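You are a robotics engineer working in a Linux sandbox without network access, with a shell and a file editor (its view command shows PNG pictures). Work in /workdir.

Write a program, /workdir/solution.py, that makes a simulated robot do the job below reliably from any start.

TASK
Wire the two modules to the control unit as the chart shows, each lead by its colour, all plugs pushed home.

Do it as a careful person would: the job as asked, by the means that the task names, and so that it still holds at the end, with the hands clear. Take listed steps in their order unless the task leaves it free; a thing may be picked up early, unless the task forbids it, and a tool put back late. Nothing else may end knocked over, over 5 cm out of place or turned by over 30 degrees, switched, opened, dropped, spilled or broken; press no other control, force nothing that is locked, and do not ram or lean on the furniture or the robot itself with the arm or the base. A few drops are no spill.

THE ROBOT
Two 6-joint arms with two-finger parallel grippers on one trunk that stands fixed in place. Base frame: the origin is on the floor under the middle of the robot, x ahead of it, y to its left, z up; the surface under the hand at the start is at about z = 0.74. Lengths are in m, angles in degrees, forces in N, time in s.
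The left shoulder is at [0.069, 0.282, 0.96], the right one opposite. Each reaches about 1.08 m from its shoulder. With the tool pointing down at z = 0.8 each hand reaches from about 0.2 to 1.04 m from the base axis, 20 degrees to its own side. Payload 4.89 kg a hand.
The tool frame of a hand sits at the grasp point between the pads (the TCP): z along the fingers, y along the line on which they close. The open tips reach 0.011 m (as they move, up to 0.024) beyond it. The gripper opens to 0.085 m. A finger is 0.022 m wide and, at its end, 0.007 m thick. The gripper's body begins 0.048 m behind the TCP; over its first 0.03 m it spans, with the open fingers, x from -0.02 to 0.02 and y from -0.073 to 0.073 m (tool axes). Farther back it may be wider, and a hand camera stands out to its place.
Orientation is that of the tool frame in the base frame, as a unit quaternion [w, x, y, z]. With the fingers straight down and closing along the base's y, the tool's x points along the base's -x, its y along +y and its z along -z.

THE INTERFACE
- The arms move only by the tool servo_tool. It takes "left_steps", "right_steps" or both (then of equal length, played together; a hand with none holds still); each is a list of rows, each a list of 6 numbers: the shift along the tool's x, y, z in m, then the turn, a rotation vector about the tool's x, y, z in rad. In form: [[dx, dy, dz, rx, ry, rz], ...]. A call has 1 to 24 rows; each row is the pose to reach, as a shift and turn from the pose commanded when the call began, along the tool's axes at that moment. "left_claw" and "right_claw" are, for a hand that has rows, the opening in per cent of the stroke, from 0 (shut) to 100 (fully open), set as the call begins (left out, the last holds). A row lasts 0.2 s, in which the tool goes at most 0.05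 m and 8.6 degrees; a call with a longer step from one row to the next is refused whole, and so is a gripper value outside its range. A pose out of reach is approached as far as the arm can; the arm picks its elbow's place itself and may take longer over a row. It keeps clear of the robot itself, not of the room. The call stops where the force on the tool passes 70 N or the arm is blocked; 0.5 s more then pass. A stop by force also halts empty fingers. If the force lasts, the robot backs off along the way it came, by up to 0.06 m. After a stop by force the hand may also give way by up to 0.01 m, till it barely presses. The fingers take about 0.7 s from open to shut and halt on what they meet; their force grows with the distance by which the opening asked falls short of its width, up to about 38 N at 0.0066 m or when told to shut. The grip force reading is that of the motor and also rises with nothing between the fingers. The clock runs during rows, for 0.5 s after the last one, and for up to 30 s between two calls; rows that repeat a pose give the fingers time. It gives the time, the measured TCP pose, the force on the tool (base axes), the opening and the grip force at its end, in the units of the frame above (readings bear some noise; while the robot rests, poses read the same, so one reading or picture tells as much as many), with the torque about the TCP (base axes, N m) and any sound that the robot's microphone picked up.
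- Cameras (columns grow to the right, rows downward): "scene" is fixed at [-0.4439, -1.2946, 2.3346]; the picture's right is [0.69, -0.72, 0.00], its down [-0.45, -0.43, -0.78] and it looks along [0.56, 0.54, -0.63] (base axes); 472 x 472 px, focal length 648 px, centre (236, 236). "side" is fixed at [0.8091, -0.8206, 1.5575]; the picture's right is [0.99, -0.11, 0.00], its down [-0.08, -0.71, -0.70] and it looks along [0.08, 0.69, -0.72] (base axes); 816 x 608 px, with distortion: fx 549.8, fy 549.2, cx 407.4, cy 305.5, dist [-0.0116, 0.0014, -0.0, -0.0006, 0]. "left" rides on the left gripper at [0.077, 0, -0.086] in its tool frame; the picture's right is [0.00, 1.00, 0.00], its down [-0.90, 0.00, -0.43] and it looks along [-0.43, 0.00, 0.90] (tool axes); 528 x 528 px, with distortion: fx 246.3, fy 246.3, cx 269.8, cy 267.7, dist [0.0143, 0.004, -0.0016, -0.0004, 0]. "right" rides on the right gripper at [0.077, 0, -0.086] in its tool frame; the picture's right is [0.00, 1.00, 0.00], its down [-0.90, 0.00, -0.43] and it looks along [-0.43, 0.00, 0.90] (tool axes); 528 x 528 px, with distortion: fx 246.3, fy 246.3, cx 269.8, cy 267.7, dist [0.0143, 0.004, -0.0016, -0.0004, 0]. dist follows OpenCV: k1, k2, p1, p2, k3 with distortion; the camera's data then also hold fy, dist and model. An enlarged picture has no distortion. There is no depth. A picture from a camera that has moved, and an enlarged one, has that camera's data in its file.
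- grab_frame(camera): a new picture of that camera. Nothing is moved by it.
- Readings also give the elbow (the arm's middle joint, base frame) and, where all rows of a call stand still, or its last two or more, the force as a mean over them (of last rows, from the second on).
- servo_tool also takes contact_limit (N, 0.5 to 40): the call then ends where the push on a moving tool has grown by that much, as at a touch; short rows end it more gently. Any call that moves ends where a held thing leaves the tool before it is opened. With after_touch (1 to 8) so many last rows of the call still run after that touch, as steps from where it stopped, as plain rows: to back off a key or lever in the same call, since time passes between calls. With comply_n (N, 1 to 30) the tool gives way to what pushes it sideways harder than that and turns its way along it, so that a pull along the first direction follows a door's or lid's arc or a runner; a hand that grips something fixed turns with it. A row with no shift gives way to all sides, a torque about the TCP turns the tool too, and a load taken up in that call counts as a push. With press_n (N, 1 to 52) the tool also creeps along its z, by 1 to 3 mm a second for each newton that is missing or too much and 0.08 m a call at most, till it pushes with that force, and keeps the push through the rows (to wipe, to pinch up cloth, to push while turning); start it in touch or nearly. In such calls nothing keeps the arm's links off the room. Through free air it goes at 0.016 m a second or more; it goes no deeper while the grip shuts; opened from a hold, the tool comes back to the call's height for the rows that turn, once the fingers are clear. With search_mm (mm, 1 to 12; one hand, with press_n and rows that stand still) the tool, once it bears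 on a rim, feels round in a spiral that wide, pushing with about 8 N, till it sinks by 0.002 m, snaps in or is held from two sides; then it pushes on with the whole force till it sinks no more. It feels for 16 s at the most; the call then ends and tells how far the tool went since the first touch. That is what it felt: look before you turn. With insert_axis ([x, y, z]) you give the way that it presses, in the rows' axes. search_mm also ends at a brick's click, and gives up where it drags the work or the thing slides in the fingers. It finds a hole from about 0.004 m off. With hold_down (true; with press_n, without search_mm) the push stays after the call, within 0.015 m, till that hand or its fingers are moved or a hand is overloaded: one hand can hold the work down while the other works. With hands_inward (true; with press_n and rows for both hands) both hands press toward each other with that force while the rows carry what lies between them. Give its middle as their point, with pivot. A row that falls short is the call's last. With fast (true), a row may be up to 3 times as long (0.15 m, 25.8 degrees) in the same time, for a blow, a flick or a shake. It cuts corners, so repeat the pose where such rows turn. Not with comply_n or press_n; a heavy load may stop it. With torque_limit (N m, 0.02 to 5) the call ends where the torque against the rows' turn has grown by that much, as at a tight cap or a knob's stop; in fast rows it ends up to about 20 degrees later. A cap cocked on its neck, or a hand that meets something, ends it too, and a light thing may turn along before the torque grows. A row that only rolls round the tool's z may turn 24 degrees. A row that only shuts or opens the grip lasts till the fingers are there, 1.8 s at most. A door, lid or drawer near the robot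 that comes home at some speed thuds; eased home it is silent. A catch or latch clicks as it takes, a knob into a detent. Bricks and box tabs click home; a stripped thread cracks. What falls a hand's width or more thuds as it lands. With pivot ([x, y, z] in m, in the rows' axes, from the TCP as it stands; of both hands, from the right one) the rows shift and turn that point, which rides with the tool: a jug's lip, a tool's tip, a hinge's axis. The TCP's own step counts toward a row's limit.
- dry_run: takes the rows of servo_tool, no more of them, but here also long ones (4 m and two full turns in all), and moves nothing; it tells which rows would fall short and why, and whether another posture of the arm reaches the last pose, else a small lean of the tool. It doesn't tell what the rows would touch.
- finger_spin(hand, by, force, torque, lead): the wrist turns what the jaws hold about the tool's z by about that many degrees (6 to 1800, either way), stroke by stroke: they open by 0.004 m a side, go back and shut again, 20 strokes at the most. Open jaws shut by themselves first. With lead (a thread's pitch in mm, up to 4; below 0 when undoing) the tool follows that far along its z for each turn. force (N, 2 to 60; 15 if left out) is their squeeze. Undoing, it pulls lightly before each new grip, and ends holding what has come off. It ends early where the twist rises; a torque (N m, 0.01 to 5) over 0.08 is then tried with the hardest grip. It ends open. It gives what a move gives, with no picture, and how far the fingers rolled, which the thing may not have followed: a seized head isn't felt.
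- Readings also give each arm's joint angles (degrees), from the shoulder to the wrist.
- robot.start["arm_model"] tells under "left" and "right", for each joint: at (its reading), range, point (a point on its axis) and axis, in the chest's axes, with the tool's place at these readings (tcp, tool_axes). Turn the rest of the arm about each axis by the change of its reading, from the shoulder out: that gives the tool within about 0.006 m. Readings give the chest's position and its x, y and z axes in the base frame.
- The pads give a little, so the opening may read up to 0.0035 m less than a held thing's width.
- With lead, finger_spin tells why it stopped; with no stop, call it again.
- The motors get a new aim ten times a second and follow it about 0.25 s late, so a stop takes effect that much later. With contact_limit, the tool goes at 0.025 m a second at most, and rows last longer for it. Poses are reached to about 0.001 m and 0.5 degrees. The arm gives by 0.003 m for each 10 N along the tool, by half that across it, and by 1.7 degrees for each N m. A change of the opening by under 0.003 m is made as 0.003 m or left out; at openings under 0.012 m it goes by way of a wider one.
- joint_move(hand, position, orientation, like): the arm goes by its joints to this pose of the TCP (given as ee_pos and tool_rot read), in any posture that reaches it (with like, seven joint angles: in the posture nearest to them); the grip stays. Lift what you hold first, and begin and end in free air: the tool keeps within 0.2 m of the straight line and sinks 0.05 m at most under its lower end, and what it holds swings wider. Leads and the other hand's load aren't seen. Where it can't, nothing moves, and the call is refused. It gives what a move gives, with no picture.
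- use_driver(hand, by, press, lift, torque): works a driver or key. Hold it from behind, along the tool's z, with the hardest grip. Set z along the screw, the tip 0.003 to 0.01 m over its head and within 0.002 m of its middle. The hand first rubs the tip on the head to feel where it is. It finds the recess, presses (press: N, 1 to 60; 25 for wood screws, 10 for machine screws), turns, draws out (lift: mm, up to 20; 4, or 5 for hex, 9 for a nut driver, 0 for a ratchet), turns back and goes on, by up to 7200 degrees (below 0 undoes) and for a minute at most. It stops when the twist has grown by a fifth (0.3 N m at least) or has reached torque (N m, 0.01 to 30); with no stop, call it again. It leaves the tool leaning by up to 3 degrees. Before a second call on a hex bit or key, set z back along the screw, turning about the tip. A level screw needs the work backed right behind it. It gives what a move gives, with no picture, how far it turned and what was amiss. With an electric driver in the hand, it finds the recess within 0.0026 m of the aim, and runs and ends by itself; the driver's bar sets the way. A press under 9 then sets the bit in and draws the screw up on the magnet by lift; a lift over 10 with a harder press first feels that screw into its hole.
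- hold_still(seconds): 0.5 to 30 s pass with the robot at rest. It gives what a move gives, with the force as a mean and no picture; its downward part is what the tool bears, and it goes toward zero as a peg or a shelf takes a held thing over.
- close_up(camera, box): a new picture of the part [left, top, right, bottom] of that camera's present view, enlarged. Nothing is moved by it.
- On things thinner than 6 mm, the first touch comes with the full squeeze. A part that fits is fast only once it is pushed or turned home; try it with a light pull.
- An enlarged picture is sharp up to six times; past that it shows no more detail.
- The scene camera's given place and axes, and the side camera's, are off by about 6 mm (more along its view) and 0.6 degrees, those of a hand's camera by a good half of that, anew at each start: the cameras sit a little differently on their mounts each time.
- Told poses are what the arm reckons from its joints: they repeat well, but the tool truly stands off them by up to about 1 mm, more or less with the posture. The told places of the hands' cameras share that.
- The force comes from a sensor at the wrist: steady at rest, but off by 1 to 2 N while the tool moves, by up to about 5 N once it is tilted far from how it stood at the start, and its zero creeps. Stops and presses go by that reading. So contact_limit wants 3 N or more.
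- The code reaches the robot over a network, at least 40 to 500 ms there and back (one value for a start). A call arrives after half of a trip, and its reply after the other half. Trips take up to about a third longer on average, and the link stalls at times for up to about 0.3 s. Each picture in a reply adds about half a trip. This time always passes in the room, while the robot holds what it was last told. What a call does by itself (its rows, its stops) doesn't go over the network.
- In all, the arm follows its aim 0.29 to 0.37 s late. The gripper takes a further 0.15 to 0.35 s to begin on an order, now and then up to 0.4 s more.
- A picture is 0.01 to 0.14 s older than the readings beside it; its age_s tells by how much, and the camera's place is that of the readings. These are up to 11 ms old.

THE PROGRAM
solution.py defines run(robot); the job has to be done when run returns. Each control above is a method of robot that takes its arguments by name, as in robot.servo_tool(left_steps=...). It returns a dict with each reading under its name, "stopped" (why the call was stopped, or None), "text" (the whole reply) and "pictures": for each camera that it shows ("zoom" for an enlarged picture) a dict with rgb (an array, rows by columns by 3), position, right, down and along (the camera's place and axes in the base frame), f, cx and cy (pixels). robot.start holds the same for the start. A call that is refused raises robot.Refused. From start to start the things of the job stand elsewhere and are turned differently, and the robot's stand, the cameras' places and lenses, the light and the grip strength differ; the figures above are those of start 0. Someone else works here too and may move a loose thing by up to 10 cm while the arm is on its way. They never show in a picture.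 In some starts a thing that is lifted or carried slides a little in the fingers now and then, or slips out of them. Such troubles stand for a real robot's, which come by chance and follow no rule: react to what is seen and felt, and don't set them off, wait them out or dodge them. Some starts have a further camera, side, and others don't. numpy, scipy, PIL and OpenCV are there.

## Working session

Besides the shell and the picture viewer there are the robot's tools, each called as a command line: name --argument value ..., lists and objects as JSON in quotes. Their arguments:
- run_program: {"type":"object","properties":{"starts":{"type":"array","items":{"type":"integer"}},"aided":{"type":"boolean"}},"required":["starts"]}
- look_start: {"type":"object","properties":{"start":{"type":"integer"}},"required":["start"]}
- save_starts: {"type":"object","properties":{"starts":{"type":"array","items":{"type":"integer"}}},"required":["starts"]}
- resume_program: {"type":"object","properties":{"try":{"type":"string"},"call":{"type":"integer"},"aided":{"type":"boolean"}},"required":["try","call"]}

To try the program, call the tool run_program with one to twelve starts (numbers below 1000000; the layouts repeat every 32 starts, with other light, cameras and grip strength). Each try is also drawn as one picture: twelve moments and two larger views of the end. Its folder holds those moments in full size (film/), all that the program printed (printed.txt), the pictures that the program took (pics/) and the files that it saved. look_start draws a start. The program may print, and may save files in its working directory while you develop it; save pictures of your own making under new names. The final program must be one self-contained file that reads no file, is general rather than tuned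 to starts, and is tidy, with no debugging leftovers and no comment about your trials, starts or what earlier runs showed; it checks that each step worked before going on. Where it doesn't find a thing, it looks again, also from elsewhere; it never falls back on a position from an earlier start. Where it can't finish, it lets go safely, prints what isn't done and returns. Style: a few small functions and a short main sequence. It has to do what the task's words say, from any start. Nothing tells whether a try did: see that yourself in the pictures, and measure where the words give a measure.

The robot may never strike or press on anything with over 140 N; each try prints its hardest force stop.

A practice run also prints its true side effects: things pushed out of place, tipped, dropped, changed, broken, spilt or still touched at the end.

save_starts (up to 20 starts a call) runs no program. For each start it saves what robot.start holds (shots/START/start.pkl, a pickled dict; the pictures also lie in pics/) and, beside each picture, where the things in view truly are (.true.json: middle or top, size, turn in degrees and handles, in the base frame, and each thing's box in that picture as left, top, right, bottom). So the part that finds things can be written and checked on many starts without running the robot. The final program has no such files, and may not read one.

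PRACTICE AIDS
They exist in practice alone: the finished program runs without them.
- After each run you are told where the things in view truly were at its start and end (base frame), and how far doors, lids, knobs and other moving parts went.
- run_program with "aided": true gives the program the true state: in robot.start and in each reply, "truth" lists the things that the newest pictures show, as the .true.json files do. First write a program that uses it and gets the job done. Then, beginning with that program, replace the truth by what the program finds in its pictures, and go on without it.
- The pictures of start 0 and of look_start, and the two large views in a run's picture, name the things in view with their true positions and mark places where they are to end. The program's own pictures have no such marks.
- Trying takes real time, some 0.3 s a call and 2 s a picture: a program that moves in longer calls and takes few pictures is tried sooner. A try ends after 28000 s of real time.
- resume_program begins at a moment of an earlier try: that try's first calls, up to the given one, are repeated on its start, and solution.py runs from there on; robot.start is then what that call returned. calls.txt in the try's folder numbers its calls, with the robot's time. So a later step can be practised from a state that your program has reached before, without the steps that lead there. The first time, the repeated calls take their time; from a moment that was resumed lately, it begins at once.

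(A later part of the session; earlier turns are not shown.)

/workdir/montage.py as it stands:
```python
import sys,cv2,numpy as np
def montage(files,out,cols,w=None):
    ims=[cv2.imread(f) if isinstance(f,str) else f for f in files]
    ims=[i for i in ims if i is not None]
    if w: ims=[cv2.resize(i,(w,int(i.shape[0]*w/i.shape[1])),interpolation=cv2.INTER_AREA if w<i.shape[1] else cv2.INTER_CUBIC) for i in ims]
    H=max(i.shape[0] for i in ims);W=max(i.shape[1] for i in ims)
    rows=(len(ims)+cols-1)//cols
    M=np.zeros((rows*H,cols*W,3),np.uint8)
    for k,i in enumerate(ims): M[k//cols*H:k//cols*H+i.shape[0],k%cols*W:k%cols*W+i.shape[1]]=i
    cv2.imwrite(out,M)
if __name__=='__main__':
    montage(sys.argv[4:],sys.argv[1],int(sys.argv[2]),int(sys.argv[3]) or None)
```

```bash
cd /workdir; sed -n 1,400p src/4_job.py
```

```text
# ---------------------------------------------------------------- taking and laying plugs

def grasp(yaw, tilt):
    """A tool's pose in a plug's frame. With yaw 0 or 180 it takes the sides, with 90 the body's ends."""
    lean = np.radians(abs(tilt))
    lowest = 0.0015 if yaw % 180 == 0 else 0.013 - FINGER_HALF_WIDTH * np.sin(lean)
    height = lowest - BODY[2] + FINGER_TIP * np.cos(lean) + FINGER_HALF_WIDTH * np.sin(lean)
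    back = -0.002 if yaw % 180 == 0 else 0
    return tool_down((back, 0, 0), yaw, tilt) @ pose((0, 0, -height / np.cos(lean)))


def levelled(plug):
    """A lying plug's pose as the closing fingers will square it up."""
    pitch = -np.degrees(np.arcsin(plug[2, 0]))
    if abs(pitch) < 5 and plug[2, 3] < BENCH + BODY[2] + 0.0025:
        return pose((*plug[:2, 3], BENCH + BODY[2]), heading(plug))
    return pose((*plug[:2, 3], max(plug[2, 3], BENCH + BODY[2])), heading(plug), np.clip(pitch, -20, 20))


def turn_left_to_do(end, plug):
    """By how much a plug has to turn to face the boxes without a loop in its lead."""
    return (end.side * heading(plug) + 60) % 360 - 60


def room_for(bench, end, tool, opening):
    """How far the fingers in that pose keep from the other plugs; none if the gripper meets a box or the bench."""
    points = apply(tool, gripper_points(opening))
    if bench.gap(points) < 0.004 or points[8:, 2].min() < BENCH + 0.005:
        return 0
    fingers = apply(tool, grid((-0.007, 0, 0.007), (-opening / 2 - 0.004, opening / 2 + 0.004), (0.02, 0.005, -0.01)))
    others = [other.pose for other in bench.lying(end)] + [bench.seat(other) for other in bench.ends if other.home]
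    return min((np.linalg.norm(fingers[:, None] - apply(other, grid(np.linspace(-0.014, 0.018, 5), [0], [0])),
                               axis=-1).min() for other in others), default=1)


def choose_grasp(bench, end, goal, plugging):
    """The best hand, grasp and opening that can take a plug where it lies and bring it to the goal, or None."""
    styles = [(0, 15), (0, 25), (0, 7), (0, 33)]
    if not plugging:
        styles += [(180, 15), (180, 0), (0, -10), (180, 28), (0, -25), (90, 15), (-90, 15), (90, 30), (-90, 30)]
    plug, tight = levelled(end.pose), [(None, 0.008)]
    hands = sorted(bench.hands.values(), key=lambda hand: -hand.side * (plug[1, 3] + goal[1, 3] - 2 * bench.middle))
    if plugging and end.colour == "blue" and not end.other.home:
        hands = [bench.hands[end.side]]
    for hand, play, (yaw, tilt) in product(hands, (0.014, 0.008), styles):
        hold, opening = grasp(yaw, tilt), 2 * BODY[0 if yaw % 180 else 1] + play
        start, finish = plug @ hold, goal @ hold
        turn = end.side * (turn_left_to_do(end, goal) - turn_left_to_do(end, plug))
        if (hand.plug is None and abs(tool_yaw(finish) - tool_yaw(start) - turn) < 90
                and all(hand.reaches(tool) for tool in (start, raised(start, 0.09), finish, raised(finish, 0.06)))
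                and (plugging or room_for(bench, end, finish, opening) > ROOM)):
            room = room_for(bench, end, start, opening)
            if room > ROOM:
                return hand, hold, opening
            tight.append(((hand, hold, opening), room))
    return None if plugging else best_of(tight)[0]


def examine(bench, end, view, reach):
    """Measures a loose plug in a close view."""
    twins = [other.pose for other in bench.lying(end) if other.colour == end.colour]
    plugs = [(plug, share - 5 * apart(plug, end.pose))
             for plug, share in plugs_in(bench, view, end.colour, end.pose[:3, 3], reach)
             if all(apart(plug, twin) > min(0.015, apart(plug, end.pose)) for twin in twins)]
    guess = best_of(plugs)[0] if plugs else end.pose
    plug, share = best_of(fit_plug(view, end.colour, pose((*guess[:2, 3], BENCH + body[2]), heading(guess)), LYING, body)
                          for body in (BODY, ON_ITS_SIDE))
    flat = plug, share  # DEV
    if share < 0.85:
        plug, share = best_of([(plug, share + 0.05)] + [
            fit_plug(view, end.colour, raised(guess, up) @ pose(roll=roll), ANYHOW)
            for up, roll in ((0, 0), (0.003, 30), (0.003, 60))])
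    note("  examine", end, show(flat[0]), np.round([flat[1]], 2), *([] if plug is flat[0] else [show(plug), np.round(share, 2), truth(plug)]))  # DEV
    if share < 0.45:
        raise Retry(f"the {end} isn't where it was")
    return plug


def measure_hold(end):
    """Measures how the plug sits in the fingers; tells whether that is about as expected."""
    hand, expected = end.hand, end.held
    body = ON_ITS_SIDE if hand.width < NARROW else BODY
    view = hand.look(expected[:3, 3], 0.026)
    plug, share = fit_plug(view, end.colour, expected, HELD, body, held=True)
    tight = plug, share  # DEV
    if share < 0.8:
        plug, share = best_of([(plug, share + 0.1)] + [
            fit_plug(view, end.colour, expected @ pose((x, 0, z), pitch=pitch), SLIPPED, body, held=True)
            for x, z, pitch in [(0, 0, 0), *product((-0.004, 0.004), (-0.004, 0.002), (-10, 10))]])
    note("  hold", show(inverse(expected) @ tight[0]), round(tight[1], 2), *([] if plug is tight[0] else [show(inverse(expected) @ plug), round(share, 2)]), "true", truth(expected), "width", hand.width)  # DEV
    keep("hold", view, end.colour, expected, hand.pose)  # DEV
    if share < 0.4:
        raise Retry(f"the {end} isn't seen in the fingers")
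    hand.plug = inverse(hand.pose) @ plug
    return np.linalg.norm(untwist(inverse(expected) @ plug) / np.repeat([0.004, 0.08], 3)) < 1


def close_on(end, hand, plug, tool):
    """Lowers the open fingers round a plug and grips it."""
    hand.feel_to(tool)
    hand.grip(0)
    hand.plug, end.hand = inverse(hand.pose) @ plug, hand
    note("  gripped", hand.name, hand.width, "off", show(inverse(tool) @ hand.pose), hand.force, "yaw", round(tool_yaw(inverse(plug) @ tool)), "tilt", round(np.degrees(np.arccos(-(inverse(plug) @ tool)[2, 2]))), "tips", round(1000 * (apply(hand.pose, gripper_points(0.017))[:8, 2].min() - BENCH), 1))  # DEV
    if abs(hand.width - 2 * np.abs(hand.plug[1, :3]) @ BODY) > 0.0025:
        raise Retry(f"the fingers didn't close squarely on the {end}")


def draw(bench, cable, *offsets):
    """Pinches a lead at that pose on it, draws it through these offsets and lets go. Tells whether a hand could."""
    for hand, yaw in product(bench.free_hands(cable), (0, 180)):
        tool = tool_down((*cable[:2, 3], BENCH + FINGER_TIP + 0.001), heading(cable) + yaw)
        if all(hand.reaches(stop) and bench.gap(apply(stop, gripper_points(PINCH))) > 0.004
               for stop in (tool, pose(offsets[-1]) @ tool)):
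            hand.go(raised(tool, 0.05), PINCH)
            hand.feel_to(tool)
            hand.grip(0)
            note("  pinched", hand.width, show(inverse(tool) @ hand.pose))  # DEV
            try:
                hand.move(*[pose(offset) @ hand.pose for offset in offsets], contact_limit=GUARD)
            finally:
                hand.grip(PINCH)
                hand.move(raised(hand.pose, 0.07), contact_limit=GUARD)
            return True
    return False


def map_cables(bench, end, view):
    """The course of a lying plug's lead in a view from above, and the places (x, y) of all else that is in the way."""
    plug = levelled(end.pose)
    points = level_plane(np.add.outer(plug[:2, 3], (-0.28, 0.28)), BENCH + CABLE)[::2, ::2].reshape(-1, 3)
    shown = spot_cables(view, points, [bench.corners(name, 0.002) for name in bench.boxes])
    places, own = points[:, :2], shown[end.colour]
    cables = np.any(list(shown.values()), axis=0) | (places[:, 0] < bench.edge)
    path = trace_cable(plug, places[own], places[cables])
    gaps = KDTree(np.linspace(path[:-1], path[1:], 4).reshape(-1, 2)).query(places)[0]
    own &= (gaps < 0.006) | (np.abs(apply(inverse(plug), points)[:, :2]) < (0.028, 0.015)).all(1)
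    return path, np.r_[places[cables & ~own], [plug[:2, 3] + 1]]


def plan_draws(bench, end, path, obstacles):
    """Ways to draw a plug back by its lead, the best first: the pinch's pose, its shift and the plug's."""
    def lack(room, places):
        return max(room - obstacles.query(places)[0].min(), 0)

    obstacles, plans = KDTree(obstacles), []
    anchor = None if end.other.loose else (bench.seat(end.other) if end.other.home else end.other.held)[:2, 3]
    for k, turn, length in product(range(3, min(len(path) - 1, 20)), range(-60, 61, 20), np.arange(0.03, 0.13, 0.015)):
        course = bearings(path[k + 1] - path[k - 1])
        shift = length * directions(course + turn)
        way = np.r_[path[:k], path[k] + np.arange(0, length + 0.01, 0.01)[:, None] * directions(course + turn)]
        stiff = 1 - k / 20  # near the pinch the lead moves with it, further off it follows its own course
        place = stiff * (path[0] + shift) + (1 - stiff) * way[round(100 * length)]
        cost = 3 * lack(0.021, way[k:k + 1]) + lack(0.012, way[k:]) + lack(0.035, [place]) + 0.04 * (length + k / 100)
        cost += 0.5 * max(0.07 - bench.gap([[*place, BENCH]]), 0) + max(bench.edge + 0.04 - way[-1, 0], 0)
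        if anchor is not None:
            reach = max(LENGTH[end.colour] - k / 100 - 0.05, np.linalg.norm(path[k] - anchor))
            cost += 3 * max(np.linalg.norm(path[k] + shift - anchor) - reach, 0)
        plans.append((cost, pose((*path[k], BENCH), course + 180), shift, place - path[0]))
    return [plan[1:] for plan in sorted(plans, key=lambda plan: plan[0])]


def draw_out(bench, end):
    """Pinches a plug's lead where it lies free, and draws the plug from a tight spot to a clear one."""
    for hand in bench.free_hands(end.pose)[:1]:
        hand.go(hand.aimed_at(apply(levelled(end.pose), (-0.06, 0, 0)), 0.28, 0, -15), STROKE)
        view = hand.look()
        keep("draw", view, end.colour, end.pose, bench.boxes, bench.edge)  # DEV
        for cable, shift, plug_shift in plan_draws(bench, end, *map_cables(bench, end, view))[:100]:
            if draw(bench, cable, (*shift / 2, 0.004), (*shift, 0.004)):
                note("  draw_out", end, show(cable), np.round(shift, 3), np.round(end.pose[:2, 3] + plug_shift, 3))  # DEV
                end.pose = pose((*plug_shift, 0)) @ end.pose
                survey(bench, [end])
                return True
    return False


def is_covered(bench, end, view):
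    """Whether another lead lies over a plug, or a fixed one so close that the fingers would take it too."""
    plug, boxes = levelled(end.pose), [bench.corners(name, 0.002) for name in bench.boxes]
    places = grid(np.arange(-0.07, 0.05, 0.001), np.arange(-0.035, 0.035, 0.001), [BODY[2]])
    body = grid((-0.018, 0.018), (-0.011, 0.011), (-0.01, 0.01))
    tail = np.r_[grid([-0.015], (-0.008, 0.008), (-0.008, 0.008)), grid([-0.1], (-0.05, 0.05), [-0.005])]
    shown = spot_cables(view, apply(plug, places), boxes)
    shown[end.colour] = spot_cables(view, apply(plug, places), boxes + [apply(plug, body), apply(plug, tail)])[end.colour]
    fixed = {left.colour for left, right in bench.leads if left.home and right.home}
    counts = [(np.abs(places[where, :2]) < ((0.018, 0.016) if colour in fixed else (0.013, 0.006))).all(1).sum()
              for colour, where in shown.items()]
    if max(counts): note("  cables", dict(zip(shown, map(int, counts))))  # DEV
    return max(counts) >= 25


def lowest_grip(view, plug, tool):
    """A tool pose, raised as far as the fingertips need to stay above the bench and any lead beside the plug."""
    beside = apply(placed(plug, (*plug[:2, 3], BENCH + CABLE / 2)),
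                   grid(np.linspace(-0.014, 0.014, 8), np.r_[-0.024:-0.0135:0.002, 0.014:0.0245:0.002], [0]))
    floor = BENCH + 0.001 + CABLE * (view.shows_lead(beside).sum() > 2)
    return raised(tool, max(0, floor - apply(tool, gripper_points(2 * BODY[1]))[:8, 2].min()))


def take(bench, end, goal, plugging):
    """Looks at a plug from above and from close by, and grips it fit for that goal. Tells whether any grasp fits."""
    close = False
    for look in range(7):
        choice = choose_grasp(bench, end, goal, plugging)
        if choice is None:
            return False
        (hand, hold, opening), before = choice, end.pose
        hand.go(raised(levelled(before) @ hold, 0.035 if close else 0.09), opening)
        view = hand.look(before[:3, 3], 0.04 if close else 0.08)
        if not close: keep("far", view, end.colour, before, bench.boxes)  # DEV
        end.pose = examine(bench, end, view, 0.06 if close else 0.1)
        if close and apart(before, end.pose) < 0.004 and before[:3, 0] @ end.pose[:3, 0] > 0.9:
            plug = levelled(end.pose)
            try:
                close_on(end, hand, plug, lowest_grip(view, plug, plug @ hold))
            except Retry:
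                if end.hand is not None and hand.width < 0.012:
                    let_go(end)
                    draw_out(bench, end)
                raise
            return True
        close = close or look > 2 or not (is_covered(bench, end, view) and draw_out(bench, end))
    raise Retry(f"the views of the {end} don't agree")


def let_go(end, relief=(0, 0, 0)):
    """Opens the fingers, giving way by the relief, and lifts the hand off."""
    hand = end.hand
    end.pose, end.hand, hand.plug = end.held, None, None
    hand.shift(relief, opening=max(hand.width + 0.011, 0.028))
    hand.move(raised(hand.pose, 0.07), step=0.025)


def carry(end, *goals, guard=GUARD):
    """Moves a held plug through these poses, as long as the force on it stays under the guard."""
    hand = end.hand
    if hand.width > 0.012:
        hand.move(*[goal @ inverse(hand.plug) for goal in goals], step=0.025, contact_limit=guard)
    if hand.width < 0.012:
        raise Retry(f"the {end} slipped out")


def lay(bench, end, goal):
    """Carries a held plug over the other leads and sets it down."""
    hand, plug = end.hand, end.held
    height = max(plug[2, 3], goal[2, 3] + 0.035)
    carry(end, placed(plug, (*plug[:2, 3], height)), placed(goal, (*goal[:2, 3], height)), raised(goal, 0.01))
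    hand.feel_to(goal @ inverse(hand.plug))
    end.layer = 1 + max(other.layer for other in bench.ends)
    let_go(end)


def nearness(bench, end, places):
    """A cost for a plug at these places (x, y) that grows as other plugs leave the fingers no room."""
    return sum(4 * np.maximum(0.056 - np.linalg.norm(places - other.pose[:2, 3], axis=1), 0)
               for other in bench.lying(end))


def crowding(bench, end, places):
    """A cost for laying a plug at these places (x, y): on other leads, near other plugs or at the bench's edge."""
    view = bench.overviews[LEFT if places[:, 1].mean() > bench.middle else RIGHT]
    footprint = grid(np.linspace(-0.018, 0.018, 13), np.linspace(-0.02, 0.02, 5), [BENCH + CABLE / 2])
    cost = 0.6 * view.shows_lead(np.pad(places, ((0, 0), (0, 1)))[:, None] + footprint).mean(1)
    cost += 4 * np.maximum(bench.edge + 0.045 - places[:, 0], 0)
    return cost + 10 * np.maximum(np.abs(places[:, 1] - bench.middle) - 0.56, 0) + nearness(bench, end, places)


def lay_nearby(bench, end):
    plug = end.held
    x = min(plug[0, 3], bench.face(plug[1, 3] - 0.05, plug[1, 3] + 0.05) - 0.075)
    places = [x, plug[1, 3]] + grid(np.arange(-0.1, 0.011, 0.005), np.arange(-0.06, 0.061, 0.01))
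    costs = 0.5 * np.linalg.norm(places - plug[:2, 3], axis=1) + crowding(bench, end, places)
    if plug[2, 3] > BENCH + 0.025:
        carry(end, placed(plug, (x, *plug[1:3, 3])), guard=None)
    lay(bench, end, placed(plug, (*places[costs.argmin()], BENCH + BODY[2])))


def set_down(bench, end):
    """Empties the hand that took this plug: lays it at a free place, or else just lets go."""
    for step in (lay_nearby, lambda _, end: let_go(end)):
        try:
            if end.hand is not None:
                step(bench, end)
        except Retry as trouble:
            print(trouble)


def persist(step, bench, *ends, tries=4):
    """Tries a step on these ends till it works, setting them down after each failure; tells whether it did."""
    for attempt in range(tries):
        note("==", step.__name__, *ends[:1], attempt)  # DEV
        try:
            step(bench, *ends)
            return True
        except Retry as trouble:
            print(trouble)
            for end in ends:
                set_down(bench, end)
    return False


# ---------------------------------------------------------------- rearranging leads

def segment_distance(point, starts, finish):
    along = np.clip(((point - starts) * (finish - starts)).sum(1) / ((finish - starts) ** 2).sum(1), 0, 1)
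    return np.linalg.norm(point - starts - along[:, None] * (finish - starts), axis=1)


def relocate(bench, end, places, yaws, costs):
    """Lays a plug at the cheapest of these places (x, y) to which a hand can bring it; returns its index."""
    for index in np.argsort(costs)[:80:4]:
        goal = pose((*places[index], BENCH + BODY[2]), yaws[index])
        if take(bench, end, goal, False):
            note("  lay", end, show(goal), "cost", round(costs[index], 3))  # DEV
            lay(bench, end, goal)
            return index
    draw_out(bench, end)
    raise Retry(f"no hand could get at the {end}")


def find_overhang(bench, end):
    """Where a lead of that end's colour leaves the bench without coming back, or None."""
    for side, y in ((end.side, 0.1), (end.side, 0.35), (-end.side, 0.15)):
        hand, y = bench.hands[side], bench.middle + side * y
        if hand.plug is not None:
            continue
        for distance in (0.35, 0.22):
            hand.go(hand.aimed_at((bench.edge + 0.02, y, BENCH), distance, 0, 0), STROKE)
            cable = spot_overhang(hand.look(), end.colour, bench.edge, y)
            if cable is None:
                break
            y = cable[1, 3]
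        else:
            return cable
    return None


def pull_in_by_plug(bench, end, cable):
    """Draws a loose lead along by this end till its other end has come up to that pose at the edge."""
    spot = cable[:2, 3]
    ys = spot[1] + np.sign(end.pose[1, 3] - spot[1]) * np.arange(0.2, 0.62, 0.01)
    places = grid(bench.face(-1, 1) - np.arange(0.08, 0.15, 0.01), ys)
    short = np.abs(LENGTH[end.colour] + 0.01 - np.linalg.norm(places - spot, axis=1))
    costs = 3 * short + crowding(bench, end, places) - 0.2 * places[:, 0]
    relocate(bench, end, places, bearings(places - spot), costs)


def pull_in_by_cable(bench, end, cable):
    """Pinches a lead at that pose at the edge and draws it in, within reach of this end, which is home."""
    spot, anchor = cable[:2, 3], bench.seat(end)[:2, 3]
    reach = np.linalg.norm(spot - anchor)
    places = grid([bench.face(-1, 1) - 0.1], spot[1] + np.arange(-0.35, 0.351, 0.01))
    costs = np.abs(LENGTH[end.colour] + 0.04 - reach - np.linalg.norm(places - spot, axis=1))
    costs += 10 * np.maximum(np.linalg.norm(places - anchor, axis=1) - reach + 0.03, 0)
    x, y = places[costs.argmin()] - spot
    draw(bench, cable, (0.03, 0.1 * y, 0.03), (x, y / 2, 0.075), (x, y, 0.06))


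def find(bench, ends):
    """Makes sure of where these ends lie, and brings back any that hang over the edge."""
    for _ in range(4):
        missing = survey(bench, ends)
        if not missing:
            return
        end, cable = missing[0], find_overhang(bench, missing[0])
        if cable is None:
            break
        note("  pull_in", end, show(cable))  # DEV
        end.pose, end.seen = cable, False
        set_down(bench, end.other)
        if survey(bench, [end.other]):
            break
        (pull_in_by_cable if end.other.home else pull_in_by_plug)(bench, end.other, cable)
    raise Retry(f"the {missing[0]} isn't seen")


def hindrance(bench, places):
    """How much a plug at these places (x, y) would lie under the bows to come or under the sockets."""
    red, black, _, blue, _ = (np.maximum(0.05 - bench.outside_bow(lead, places), 0) for lead in bench.leads)
    faces = np.where(places[:, 1] > bench.middle, bench.face(bench.middle, 1), bench.face(-1, bench.middle))
    sockets = np.minimum(places[:, 0] - faces + 0.09, 0.38 - np.abs(places[:, 1] - bench.middle))
    return red + black + 0.3 * np.minimum(blue, 0.05) + np.maximum(sockets, 0)


def clearing_places(bench, end):
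    """Places (x, y) for a long lead's plug, with its yaw, where the far plug would be drawn to, and a cost."""
    here, far = end.pose[:2, 3], end.other.pose[:2, 3]
    places = here + grid(np.arange(-0.22, 0.02, 0.005), end.side * np.arange(-0.04, 0.25, 0.01))
    drawn = np.maximum(np.linalg.norm(places - far, axis=1) - LENGTH[end.colour], 0)
    trailing = far + drawn[:, None] * unit(here - far)
    behind = here + 0.58 * (far - here)
    worse = np.maximum(hindrance(bench, trailing) - hindrance(bench, far[None]), 0)
    costs = 3 * (hindrance(bench, places) + worse) + crowding(bench, end, places)
    costs += 0.25 * np.linalg.norm(places - here, axis=1) + 0.3 * drawn + 0.5 * nearness(bench, end.other, trailing)
    for other in bench.lying(end):
        costs += 4 * np.maximum(0.035 - segment_distance(other.pose[:2, 3], places, behind), 0)
    return places, bearings(places - behind), trailing, costs


def move_out(bench, end):
```

```bash
cd /workdir; sed -n 400,740p src/4_job.py; cat src/dev.txt; cat src/hooks.txt
```

```text
def move_out(bench, end):
    """Lays a long lead's plug clear of the bows to come, so that its own lead covers no other plug."""
    find(bench, [end])
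    places, yaws, trailing, costs = clearing_places(bench, end)
    chosen = relocate(bench, end, places, yaws, costs)
    end.other.pose = placed(end.other.pose, (*trailing[chosen], BENCH + BODY[2]))
    survey(bench, [end, end.other])


def pair_blue_plugs(bench):
    """Pairs the blue plugs so that those of a lead lie in line and its length apart."""
    def misfit(left, right):
        askew = abs((inverse(left.pose) @ right.pose)[1, 3]) + abs((inverse(right.pose) @ left.pose)[1, 3])
        return abs(apart(left.pose, right.pose) - LENGTH["blue"]) + 0.1 * askew

    (a, b), (c, d) = bench.leads[3:]
    note("pairing", round(misfit(a, d) + misfit(c, b), 3), round(misfit(a, b) + misfit(c, d), 3))  # DEV
    if misfit(a, d) + misfit(c, b) < misfit(a, b) + misfit(c, d):
        b.swap(d)


def clear_front(bench):
    """Moves those plugs of the long leads that the short leads would cover, the foremost first."""
    ends = [end for end in bench.ends if end.colour not in SHORT_LEADS]
    moves = dict.fromkeys(ends, 0)
    survey(bench, ends)
    pair_blue_plugs(bench)
    while in_the_way := [end for end in ends if end.seen and moves[end] < 2 and
                         hindrance(bench, end.pose[None, :2, 3])[0] > 0.02 + 0.015 * moves[end]]:
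        end = min(in_the_way, key=lambda end: end.pose[0, 3])
        moves[end] += 1
        persist(move_out, bench, end, tries=2)


def make_ready(bench, end):
    """Lays a plug so that a hand can take it the right way for its socket."""
    plug, seat = levelled(end.pose), bench.seat(end)
    turn = turn_left_to_do(end, plug)
    y = np.clip(np.clip(plug[1, 3], seat[1, 3] - 0.38, seat[1, 3] + 0.38), bench.middle - 0.42, bench.middle + 0.42)
    face = bench.face(y - 0.1, y + 0.1)
    wish = np.array([np.clip(plug[0, 3], face - 0.13, face - 0.08), y])
    places = wish + grid(np.arange(-0.04, 0.011, 0.005), np.arange(-0.08, 0.081, 0.01))
    costs = np.linalg.norm(places - wish, axis=1) + crowding(bench, end, places)
    if not end.other.loose:
        anchor = bench.seat(end.other) if end.other.home else end.other.held
        reach = max(apart(plug, anchor), 0.18) if end.other.home else apart(plug, anchor) - 0.015
        costs += 5 * np.maximum(np.linalg.norm(places - anchor[:2, 3], axis=1) - reach, 0)
    note("make_ready", end, show(plug), "turn", round(turn))  # DEV
    yaw = end.side * np.clip(turn, 0, 45 if end.other.home and end.colour in SHORT_LEADS else 80)
    relocate(bench, end, places, np.full(len(places), yaw), costs)


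def untwist_lead(end):
    """Lets go of a plug a little above the bench, so that its twisted lead rolls it upright."""
    note("  untwist", end)  # DEV
    carry(end, pose((0, -0.01 * end.side, 0.025)) @ end.held)
    let_go(end)


def fetch(bench, end):
    """Gets a plug into a hand, held the right way for its socket. A blue one is keyed, and narrower on its side."""
    for attempt in range(4):
        if end.hand is not None:
            return
        find(bench, [end])
        if turn_left_to_do(end, end.pose) > 135 or not take(bench, end, bench.seat(end), True):
            make_ready(bench, end)
        elif end.colour == "blue" and end.hand.width < NARROW and attempt < 2:
            untwist_lead(end)
    if end.hand is None:
        raise Retry(f"the {end} can't be taken the right way")


# ---------------------------------------------------------------- plugging in

def locate_box(bench, hand, end):
    """Looks at an end's box from above its socket; returns the picture and the plug's pose when home."""
    box = bench.boxes[end.box]
    view = hand.look(apply(box, (0, 0.7 * LABELS[end.box][end.socket][0], SOCKET_HEIGHT)), 0.09)
    seen, share = fit_box(view, end.box, box)
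    note("  box", end.box, show(inverse(box) @ seen), round(share, 2))  # DEV
    if share < 0.2:
        seen = search_box(bench.boxes, hand.look(), end.box)
        if seen is None:
            raise Retry(f"box {end.box} isn't where it was")
    bench.boxes[end.box] = placed(seen, (*seen[:2, 3], BENCH))
    return view, end.seat(seen)


def bring_to_socket(bench, end):
    """Carries a held plug over its socket, finds that anew and lowers the plug before it; returns its seat."""
    plug, over = end.held, raised(bench.seat(end), 0.07)
    lifted = placed(plug, (*plug[:2, 3], max(plug[2, 3], over[2, 3] - 0.03)))
    face = bench.face(plug[1, 3], over[1, 3])

    def way(x, near):
        return lifted, placed(lifted, (min(x, plug[0, 3]), *lifted[1:3, 3])), placed(near, (x, *near[1:3, 3])), over

    end.hand.make_room(over)
    try:
        carry(end, *way(face - 0.065, over))
    except Caught:
        carry(end, *way(face - 0.24, raised(over, -0.04)))  # round the front of the bows
    _, seat = locate_box(bench, end.hand, end)
    before = seat @ pose((-NOSE[end.colour] - 0.014, 0, 0))
    carry(end, raised(before, 0.07), before)
    return seat


def line_up(end, seat):
    """Measures the hold where no label lies behind the plug, and sets its nose just before the socket."""
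    for _ in range(3):
        carry(end, seat @ pose((-0.04, 0, 0)), guard=None)
        if measure_hold(end):
            break
    goal = seat @ pose((-NOSE[end.colour] - 0.003, 0, 0))
    for _ in range(3):
        carry(end, goal, guard=None)
        if np.abs((inverse(goal) @ end.held)[1:3, 3]).max() < 0.0005:
            break


def push(end, seat, overshoot):
    """Pushes a plug in till it snaps or sticks, and at most by overshoot past its seat, as the box may slide.

    Returns how far it has come past its seat, or None if it snapped in.
    """
    hand, axis, zero = end.hand, seat[:3, 0], end.hand.force
    zero_moment = hand.moment  # DEV

    def past():
        return (inverse(seat) @ end.held)[0, 3]

    stopped = hand.shift(axis * max(-past() - 0.004, 0.002))
    while not hand.snapped:
        force = hand.force - zero
        along = -force @ axis
        note("    push", round(-past() * 1000, 1), np.round(force, 1), np.round(hand.moment - zero_moment + np.cross(hand.pose[:3, 3] - (hand.pose @ hand.plug @ pose((0.02, 0, 0)))[:3, 3], force), 2))  # DEV
        on_rim = along > 14 and past() < 0.0025 - NOSE[end.colour]
        if stopped or on_rim or along > 45 or past() > overshoot or hand.width < 0.012:
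            return past()
        stopped = hand.shift(axis * 0.003 + 0.0001 * (force + along * axis))
    note("    push", round(-past() * 1000, 1), np.round(hand.force - zero, 1), "True")  # DEV
    hand.shift(axis * 0.0015)
    return None


def leave_in_socket(end, seat):
    end.home = True
    let_go(end, 0.00025 * max(-end.hand.force @ seat[:3, 0] - 5, 0) * -seat[:3, 0])


def look_into_socket(bench, hand, end):
    """An end's seat, and how far out of it its plug is seen to stand."""
    for yaw in (0, 30, -30):
        hand.go(raised(bench.seat(end) @ grasp(0, 15) @ pose(yaw=yaw), 0.07), 0.028)
        view, seat = locate_box(bench, hand, end)
        plug, share = best_of(fit_plug(view, end.colour, seat @ pose((x, 0, 0)), SEATED) for x in (0, -0.005))
        note("  is_home", end, show(inverse(seat) @ plug), round(share, 2), "true", truth(seat))  # DEV
        if share > 0.3:
            return seat, -(inverse(seat) @ plug)[0, 3]
    end.home = False
    raise Retry(f"the {end} isn't in its socket")


def check_home(bench, end, snapped=True):
    """Looks whether a plug is flush in its socket; takes it anew and pushes if it isn't or if it didn't snap."""
    hand = bench.hands[LEFT if bench.seat(end)[1, 3] > bench.middle + 0.02 else RIGHT]
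    for _ in range(4):
        seat, out = look_into_socket(bench, hand, end)
        if snapped and out < 0.0022:
            return
        plug, end.home = seat @ pose((-out, 0, 0)), False
        hand.move(raised(plug @ grasp(0, 15), 0.025))
        close_on(end, hand, plug, plug @ grasp(0, 15))
        push(end, seat, 0.06)
        leave_in_socket(end, seat)
        snapped = True
    end.home = False
    raise Retry(f"the {end} doesn't go home")


def connect(bench, end):
    """Gets one end of a lead home."""
    if end.home:
        return check_home(bench, end)
    fetch(bench, end)
    seat = bring_to_socket(bench, end)
    for _ in range(3):
        line_up(end, seat)
        past = push(end, seat, 0.004)
        if past is None or past > 0.0025 - NOSE[end.colour]:
            leave_in_socket(end, seat)
            return check_home(bench, end, past is None)
    raise Retry(f"the {end} doesn't enter its socket")


# ---------------------------------------------------------------- the leads

def choose_outer_plug(bench, first, second):
    find(bench, [first, second])
    if abs(first.pose[1, 3] - bench.middle) < abs(second.pose[1, 3] - bench.middle):
        first.swap(second)


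def wire_short_lead(bench, lead):
    """Brings a short lead round from beside its module, outer plug first, with the other trailing."""
    first, second = sorted(lead, key=lambda end: end.box != "unit")
    persist(choose_outer_plug, bench, first, second, tries=1)
    if persist(connect, bench, first):
        second.pose = bench.seat(first) @ pose((-0.1, 0.15 * second.side, 0))
    persist(connect, bench, second)


def cross(leads):
    """Whether the straight lines between the plugs of two leads cross or come close."""
    lines = np.array([[end.pose[:2, 3] for end in lead[::-1]] for lead in leads])
    shared = lines[:, 0, 1].max(), lines[:, 1, 1].min()
    gaps = np.subtract(*(np.interp(shared, line[:, 1], line[:, 0]) for line in lines))
    return gaps.min() < 0.02 and gaps.max() > -0.02


def order_blue_leads(bench):
    """Settles which blue lead goes first, and where: it is to lie on top and to leave the other's plugs free."""
    def rest(lead):
        return next(other for other in bench.leads[3:] if other is not lead)

    def cost(lead, sockets):
        own, others = (np.array([end.pose[:2, 3] for end in ends]) for ends in (lead, rest(lead)))
        on_top = max(end.layer for end in lead) > max(end.layer for end in rest(lead))
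        covering = np.clip(0.055 - bench.outside_bow(sockets, others), 0, 0.07).sum()
        return covering + 0.1 * (own - others)[:, 0].mean() - on_top * (0.07 if cross(bench.leads[3:]) else 0.015)

    lead, sockets = min(product(bench.leads[3:], repeat=2), key=lambda choice: cost(*choice))
    note("  blue order", *sockets, cross(bench.leads[3:]), [e.layer for e in bench.ends[6:]], [round(cost(*c), 3) for c in product(bench.leads[3:], repeat=2)])  # DEV
    for end, twin in zip(lead, sockets):
        end.swap(twin)
    bench.leads[3:] = sockets, rest(sockets)


def hang_together(left, right):
    """Draws two held plugs gently apart and feels whether they are on one lead."""
    for end in (right, left):
        carry(end, raised(end.held, 0.02))
    hand, tail = left.hand, (BOOT[1, 0], 0, 0)
    way = apply(left.held, tail) - apply(right.held, tail)
    slack = LENGTH["blue"] + 2 * tail[0] - np.linalg.norm(way)
    if slack > 0.015:
        carry(left, pose((slack - 0.01) * unit(way)) @ left.held)
    before = hand.pose  # DEV
    taut = hand.follow(poses_between(hand.pose, pose(0.05 * unit(way)) @ hand.pose, 0.0025), contact_limit=4)
    note("  taut", bool(taut), "slack", round(slack, 4), "went", round(apart(before, hand.pose), 4), hand.force, right.hand.force)  # DEV
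    hand.shift(-0.015 * unit(way))
    if min(hand.width, right.hand.width) < 0.012:
        raise Retry("a blue plug slipped out")
    return bool(taut)


def take_both_ends(bench, left, right):
    """Takes both ends of a long lead, so that neither strays."""
    find(bench, [left, right])
    fetch(bench, left)
    fetch(bench, right)
    if left.hand is None:
        raise Retry(f"the {left} had to be set down")


def take_first_blue_lead(bench, *ends):
    find(bench, ends)
    order_blue_leads(bench)
    (left, right), (_, twin) = bench.leads[3:]
    take_both_ends(bench, left, right)
    if not hang_together(left, right):
        set_down(bench, right)
        right.swap(twin)
        raise Retry("the two blue plugs were of different leads")


def hold_up(bench, end, y):
    """Lifts a held plug to that y, in front of the sockets."""
    plug = end.held
    x = min(plug[0, 3], bench.face(bench.middle, plug[1, 3]) - 0.1)
    carry(end, pose((0, -0.01 * end.side, 0.03)) @ plug, pose((x, y, BENCH + 0.06), 70 * end.side))


def give_slack(bench, left, right):
    """Holds a lead's left plug where the right one reaches its socket with ease, without pulling it taut."""
    y = np.clip(left.held[1, 3], *(bench.seat(right)[1, 3] + np.array([0.3, 0.38])))
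    if y > left.held[1, 3] - 0.02:
        hold_up(bench, right, right.held[1, 3] + y - left.held[1, 3] + 0.04)
    hold_up(bench, left, y)


def wire_held_lead(bench, left, right):
    if left.hand is not None:
        persist(give_slack, bench, left, right, tries=1)
    persist(connect, bench, right)
    persist(connect, bench, left)


def wire_blue_leads(bench):
    if persist(take_first_blue_lead, bench, *bench.leads[3], *bench.leads[4]):
        wire_held_lead(bench, *bench.leads[3])
        persist(take_both_ends, bench, *bench.leads[4], tries=2)
        wire_held_lead(bench, *bench.leads[4])


def check_all(bench):
    """Looks at every plug once more, and connects again those that have come out."""
    for end in sorted(bench.ends, key=lambda end: -bench.seat(end)[1, 3]):
        persist(connect, bench, end, tries=3)


def park(bench):
    for hand in bench.hands.values():
        hand.park()


def run(robot):
    bench = Bench(robot)
    red, black, (orange_left, orange_right) = bench.leads[:3]
    if persist(find_boxes, bench, tries=2):
        persist(clear_front, bench)
        wire_short_lead(bench, red)
        wire_short_lead(bench, black)
        persist(connect, bench, orange_left)
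        wire_blue_leads(bench)
        persist(connect, bench, orange_right)
        check_all(bench)
    persist(park, bench)
    for end in bench.ends:
        if not end.home:
            print(f"Not done: the {end} isn't home.")





# ---- development aids
import time, collections
DEV = {"calls": 0, "time": collections.Counter(), "sim": 0, "pic": ""}


def show(frame):
    e = Rotation.from_matrix(frame[:3, :3]).as_euler("ZYX", degrees=True)
    return "[%.1f %.1f %.1f|%.0f %.0f %.0f]" % (*(frame[:3, 3] * 1000), *e)


def note(*items):
    import re
    print("#%d" % DEV["calls"], re.sub(r"np\.float64\(([^)]*)\)", r"\1", " ".join(str(i) for i in items)).replace("'", ""), flush=True)


def truth(frame):
    things = [t for t in DEV.get("truth") or [] if "plug" in t["name"]]
    if not things:
        return ""
    t = min(things, key=lambda t: np.linalg.norm(t["centre"] - frame[:3, 3]))
    centre = apply(inverse(frame), t["centre"]) - [0.0015 * ("blue" in t["name"]), 0, 0]
    return "<%.1f %.1f %.1f tilt %s>" % (*(centre * 1000), t.get("tilt"))


def keep(name, *things):
    import os, pickle
    os.makedirs("kept", exist_ok=True)
    plain = [dict(lens=t.lens, error=t.mount_error.copy(), gripper=t.gripper) if isinstance(t, View) else t for t in things]
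    pickle.dump((plain, DEV.get("truth")), open("kept/%s_%03d.pkl" % (name, DEV["calls"]), "wb"))


class Spy:
    def __init__(self, robot):
        self.robot, self.start, self.Refused = robot, robot.start, robot.Refused

    def __getattr__(self, name):
        def call(**kw):
            DEV["calls"] += 1
            if DEV["calls"] > 900:
                raise SystemError("too many calls")
            t = time.time()
            reply = getattr(self.robot, name)(**kw)
            DEV["time"][name] += round(time.time() - t, 1)
            if reply.get("truth"):
                DEV["truth"] = reply["truth"]["things"] if isinstance(reply["truth"], dict) else reply["truth"]
            if "heard" in reply["text"] and "snap" not in reply["text"]:
                note("   HEARD", reply["text"][reply["text"].index("heard"):][:60].replace("\n", " "))
            if name in ("grab_frame", "close_up"):
                import os
                from PIL import Image
                os.makedirs("calls", exist_ok=True)
                for picture in reply["pictures"].values():
                    Image.fromarray(picture["rgb"]).save("calls/%03d.jpg" % DEV["calls"], quality=88)
            return reply
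        return call


real_run = run


def run(robot):
    import builtins, io, contextlib, traceback, warnings
    warnings.simplefilter("ignore")
    t = time.time()
    with open("log.txt", "w", buffering=1) as f, contextlib.redirect_stdout(f):
        try:
            real_run(Spy(robot))
        except Exception:
            traceback.print_exc(file=f)
        note("real time", time.strftime("%H:%M:%S", time.gmtime(t)), round(time.time() - t), {k: round(v) for k, v in DEV["time"].items()})
    lines = open("log.txt").read().split("\n")
    print("\n".join([l[:150] for l in lines if l and not l.startswith("#")][-6:]), lines[-2])


# ---- provoked troubles (development only)
hooked_run = run


def overhang_hook(length):
    original = wire_blue_leads

    def hooked(bench):
        original(bench)
        end = bench.leads[2][1]
        note("== HOOK overhang", length)
        fetch(bench, end)
        anchor = bench.seat(end.other)[:2, 3]
        spot = np.array([bench.edge, anchor[1] - np.sqrt(max((0.55 - length) ** 2 - (anchor[0] - bench.edge) ** 2, 0))])
        p = end.held
        carry(end, placed(p, (p[0, 3] - 0.01, p[1, 3] + 0.02, BENCH + 0.05)), pose((bench.edge - 0.06, spot[1] - 0.03, BENCH + 0.05), -130),
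              pose((bench.edge - 0.08, spot[1] - 0.04, BENCH - 0.01), -150))
        let_go(end)
        end.pose = p
    globals()["wire_blue_leads"] = hooked


def run(robot):
    key = round(robot.start["left_ee_pos"][0], 3), round(robot.start["left_ee_pos"][1], 3)
    g = globals()
    def near(x, y): return abs(key[0] - x) + abs(key[1] - y) < 0.003
    if near(0.5799, 0.3083):
        g["cross"] = lambda leads: False
    if near(0.5495, 0.1103):
        overhang_hook(0.12)
    if near(0.5103, 0.2316):
        overhang_hook(0.22)
    if near(0.5224, 0.2032):
        original = hindrance
        g["hindrance"] = lambda bench, places: 0 * original(bench, places)
    hooked_run(robot)
```

```bash
cd /workdir; cp -r src tmp/src_v5; cat tmp/top.py; cat tmp/holdtest.py; ls runs/014_start73 runs/014_start73/kept | head -60
```

```text
# top-down maps of the survey pictures of a run, one per phase
import sys,json,glob,re;sys.path.insert(0,'/workdir')
from solution import *
from PIL import Image
from montage import montage
def load(run):
    log=open(run+'/log.txt').read()
    errs=[np.array(eval(x))/1000 for x in re.findall(r'array\((\[[^\]]*\])\)',log)[:2]]
    calls=sorted(glob.glob(run+'/calls/*.jpg')); pics=sorted([p for p in glob.glob(run+'/pics/*.png') if '/000_' not in p],key=lambda p:int(p.split('/')[-1].split('_')[0]))
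    m={int(c.split('/')[-1][:-4]):p for c,p in zip(calls,pics)}
    cal=[l for l in log.split('\n') if 'calibrated' in l][0]
    b={n:[float(x) for x in re.split(r'[ |]',v)] for n,v in re.findall(r'(\w+): \[([^\]]*)\]',cal)}
    boxes={n:pose(np.array(v[:3])/1000,v[3]) for n,v in b.items()}
    def view(n):
        f=m[n]; d=json.load(open(f[:-4]+'.json')); d['rgb']=np.array(Image.open(f).convert('RGB'))
        side=0 if d['position'][1]>boxes['unit'][1,3] else 1
        if 'left' in f: side=0
        if 'right' in f: side=1
        return View(d,errs[side])
    return log,m,boxes,view
def top(views,y0,z=BENCH+0.003):
    plane=level_plane(((0.56,0.92),(y0-0.56,y0+0.56)),z)[::-1,::-1]
    out=np.zeros(plane.shape,np.uint8); best=np.full(plane.shape[:2],9.)
    for v in views:
        px=(v.pixels(plane)-.5).astype(np.float32)
        im=cv2.remap(v.rgb,px,None,cv2.INTER_LINEAR); d=np.linalg.norm(plane[...,:2]-v.pose[:2,3],axis=-1)
        d[im.sum(-1)==0]=9
        out[d<best]=im[d<best]; best=np.minimum(best,d)
    return np.ascontiguousarray(out[...,::-1])
if __name__=='__main__':
    ims=[]
    for run in sys.argv[3:]:
        log,m,boxes,view=load(run)
        marks=[(int(a),b) for a,b in re.findall(r'#(\d+) == (.*)',log)]+[(9999,'')]
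        for key in sys.argv[2].split(','):
            ks=[k for k,(n,t) in enumerate(marks) if re.search(key,t)] if key!='first' else [-1]
            for k in ks[:2]:
                lo,hi=(marks[k][0],marks[k+1][0]) if k>=0 else (20,marks[0][0])
                ns=[n for n in m if lo<n<=hi and 'zoom' not in m[n]]
                if not ns: continue
                im=top([view(n) for n in ns[::-1]],boxes['unit'][1,3])
                cv2.putText(im,run[5:]+' '+(marks[k][1] if k>=0 else 'first')+str(ns),(5,20),0,0.7,(0,255,255),2); ims.append(im)
    montage(ims,sys.argv[1],2 if len(ims)<9 else 3,800 if len(ims)<9 else 660)
import sys,pickle,glob;sys.path.insert(0,'/workdir')
import solution
from solution import *
def V(d): return View(d['lens'],d['error'],d['gripper'])
for f in sys.argv[1:]:
    (v,colour,expected,hp),tr=pickle.load(open(f,'rb')); view=V(v); DEV['truth']=tr
    for body in (BODY,ON_ITS_SIDE):
        p,sh=fit_plug(view,colour,expected,HELD,body,held=True)
        p2,sh2=best_of([fit_plug(view,colour,expected@pose((x,0,z),pitch=pitch),SLIPPED,body,held=True) for x,z,pitch in [(0,0,0),*product((-0.004,0.004),(-0.004,0.002),(-10,10))]])
        print(f[5:],show(inverse(expected)@p),round(sh,2),truth(p),'|',show(inverse(expected)@p2),round(sh2,2),truth(p2))
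runs/014_start73:
calls
calls.txt
film
film.png
kept
log.txt
pics
printed.txt
solution.py

runs/014_start73/kept:
far_032.pkl
far_050.pkl
far_068.pkl
far_081.pkl
far_105.pkl
far_129.pkl
far_142.pkl
far_167.pkl
far_191.pkl
far_223.pkl
far_231.pkl
far_243.pkl
far_296.pkl
far_304.pkl
far_345.pkl
far_366.pkl
far_374.pkl
far_387.pkl
far_396.pkl
far_431.pkl
far_440.pkl
far_449.pkl
far_457.pkl
hold_090.pkl
hold_114.pkl
hold_152.pkl
hold_176.pkl
hold_200.pkl
hold_259.pkl
hold_276.pkl
hold_314.pkl
hold_329.pkl
hold_466.pkl
```

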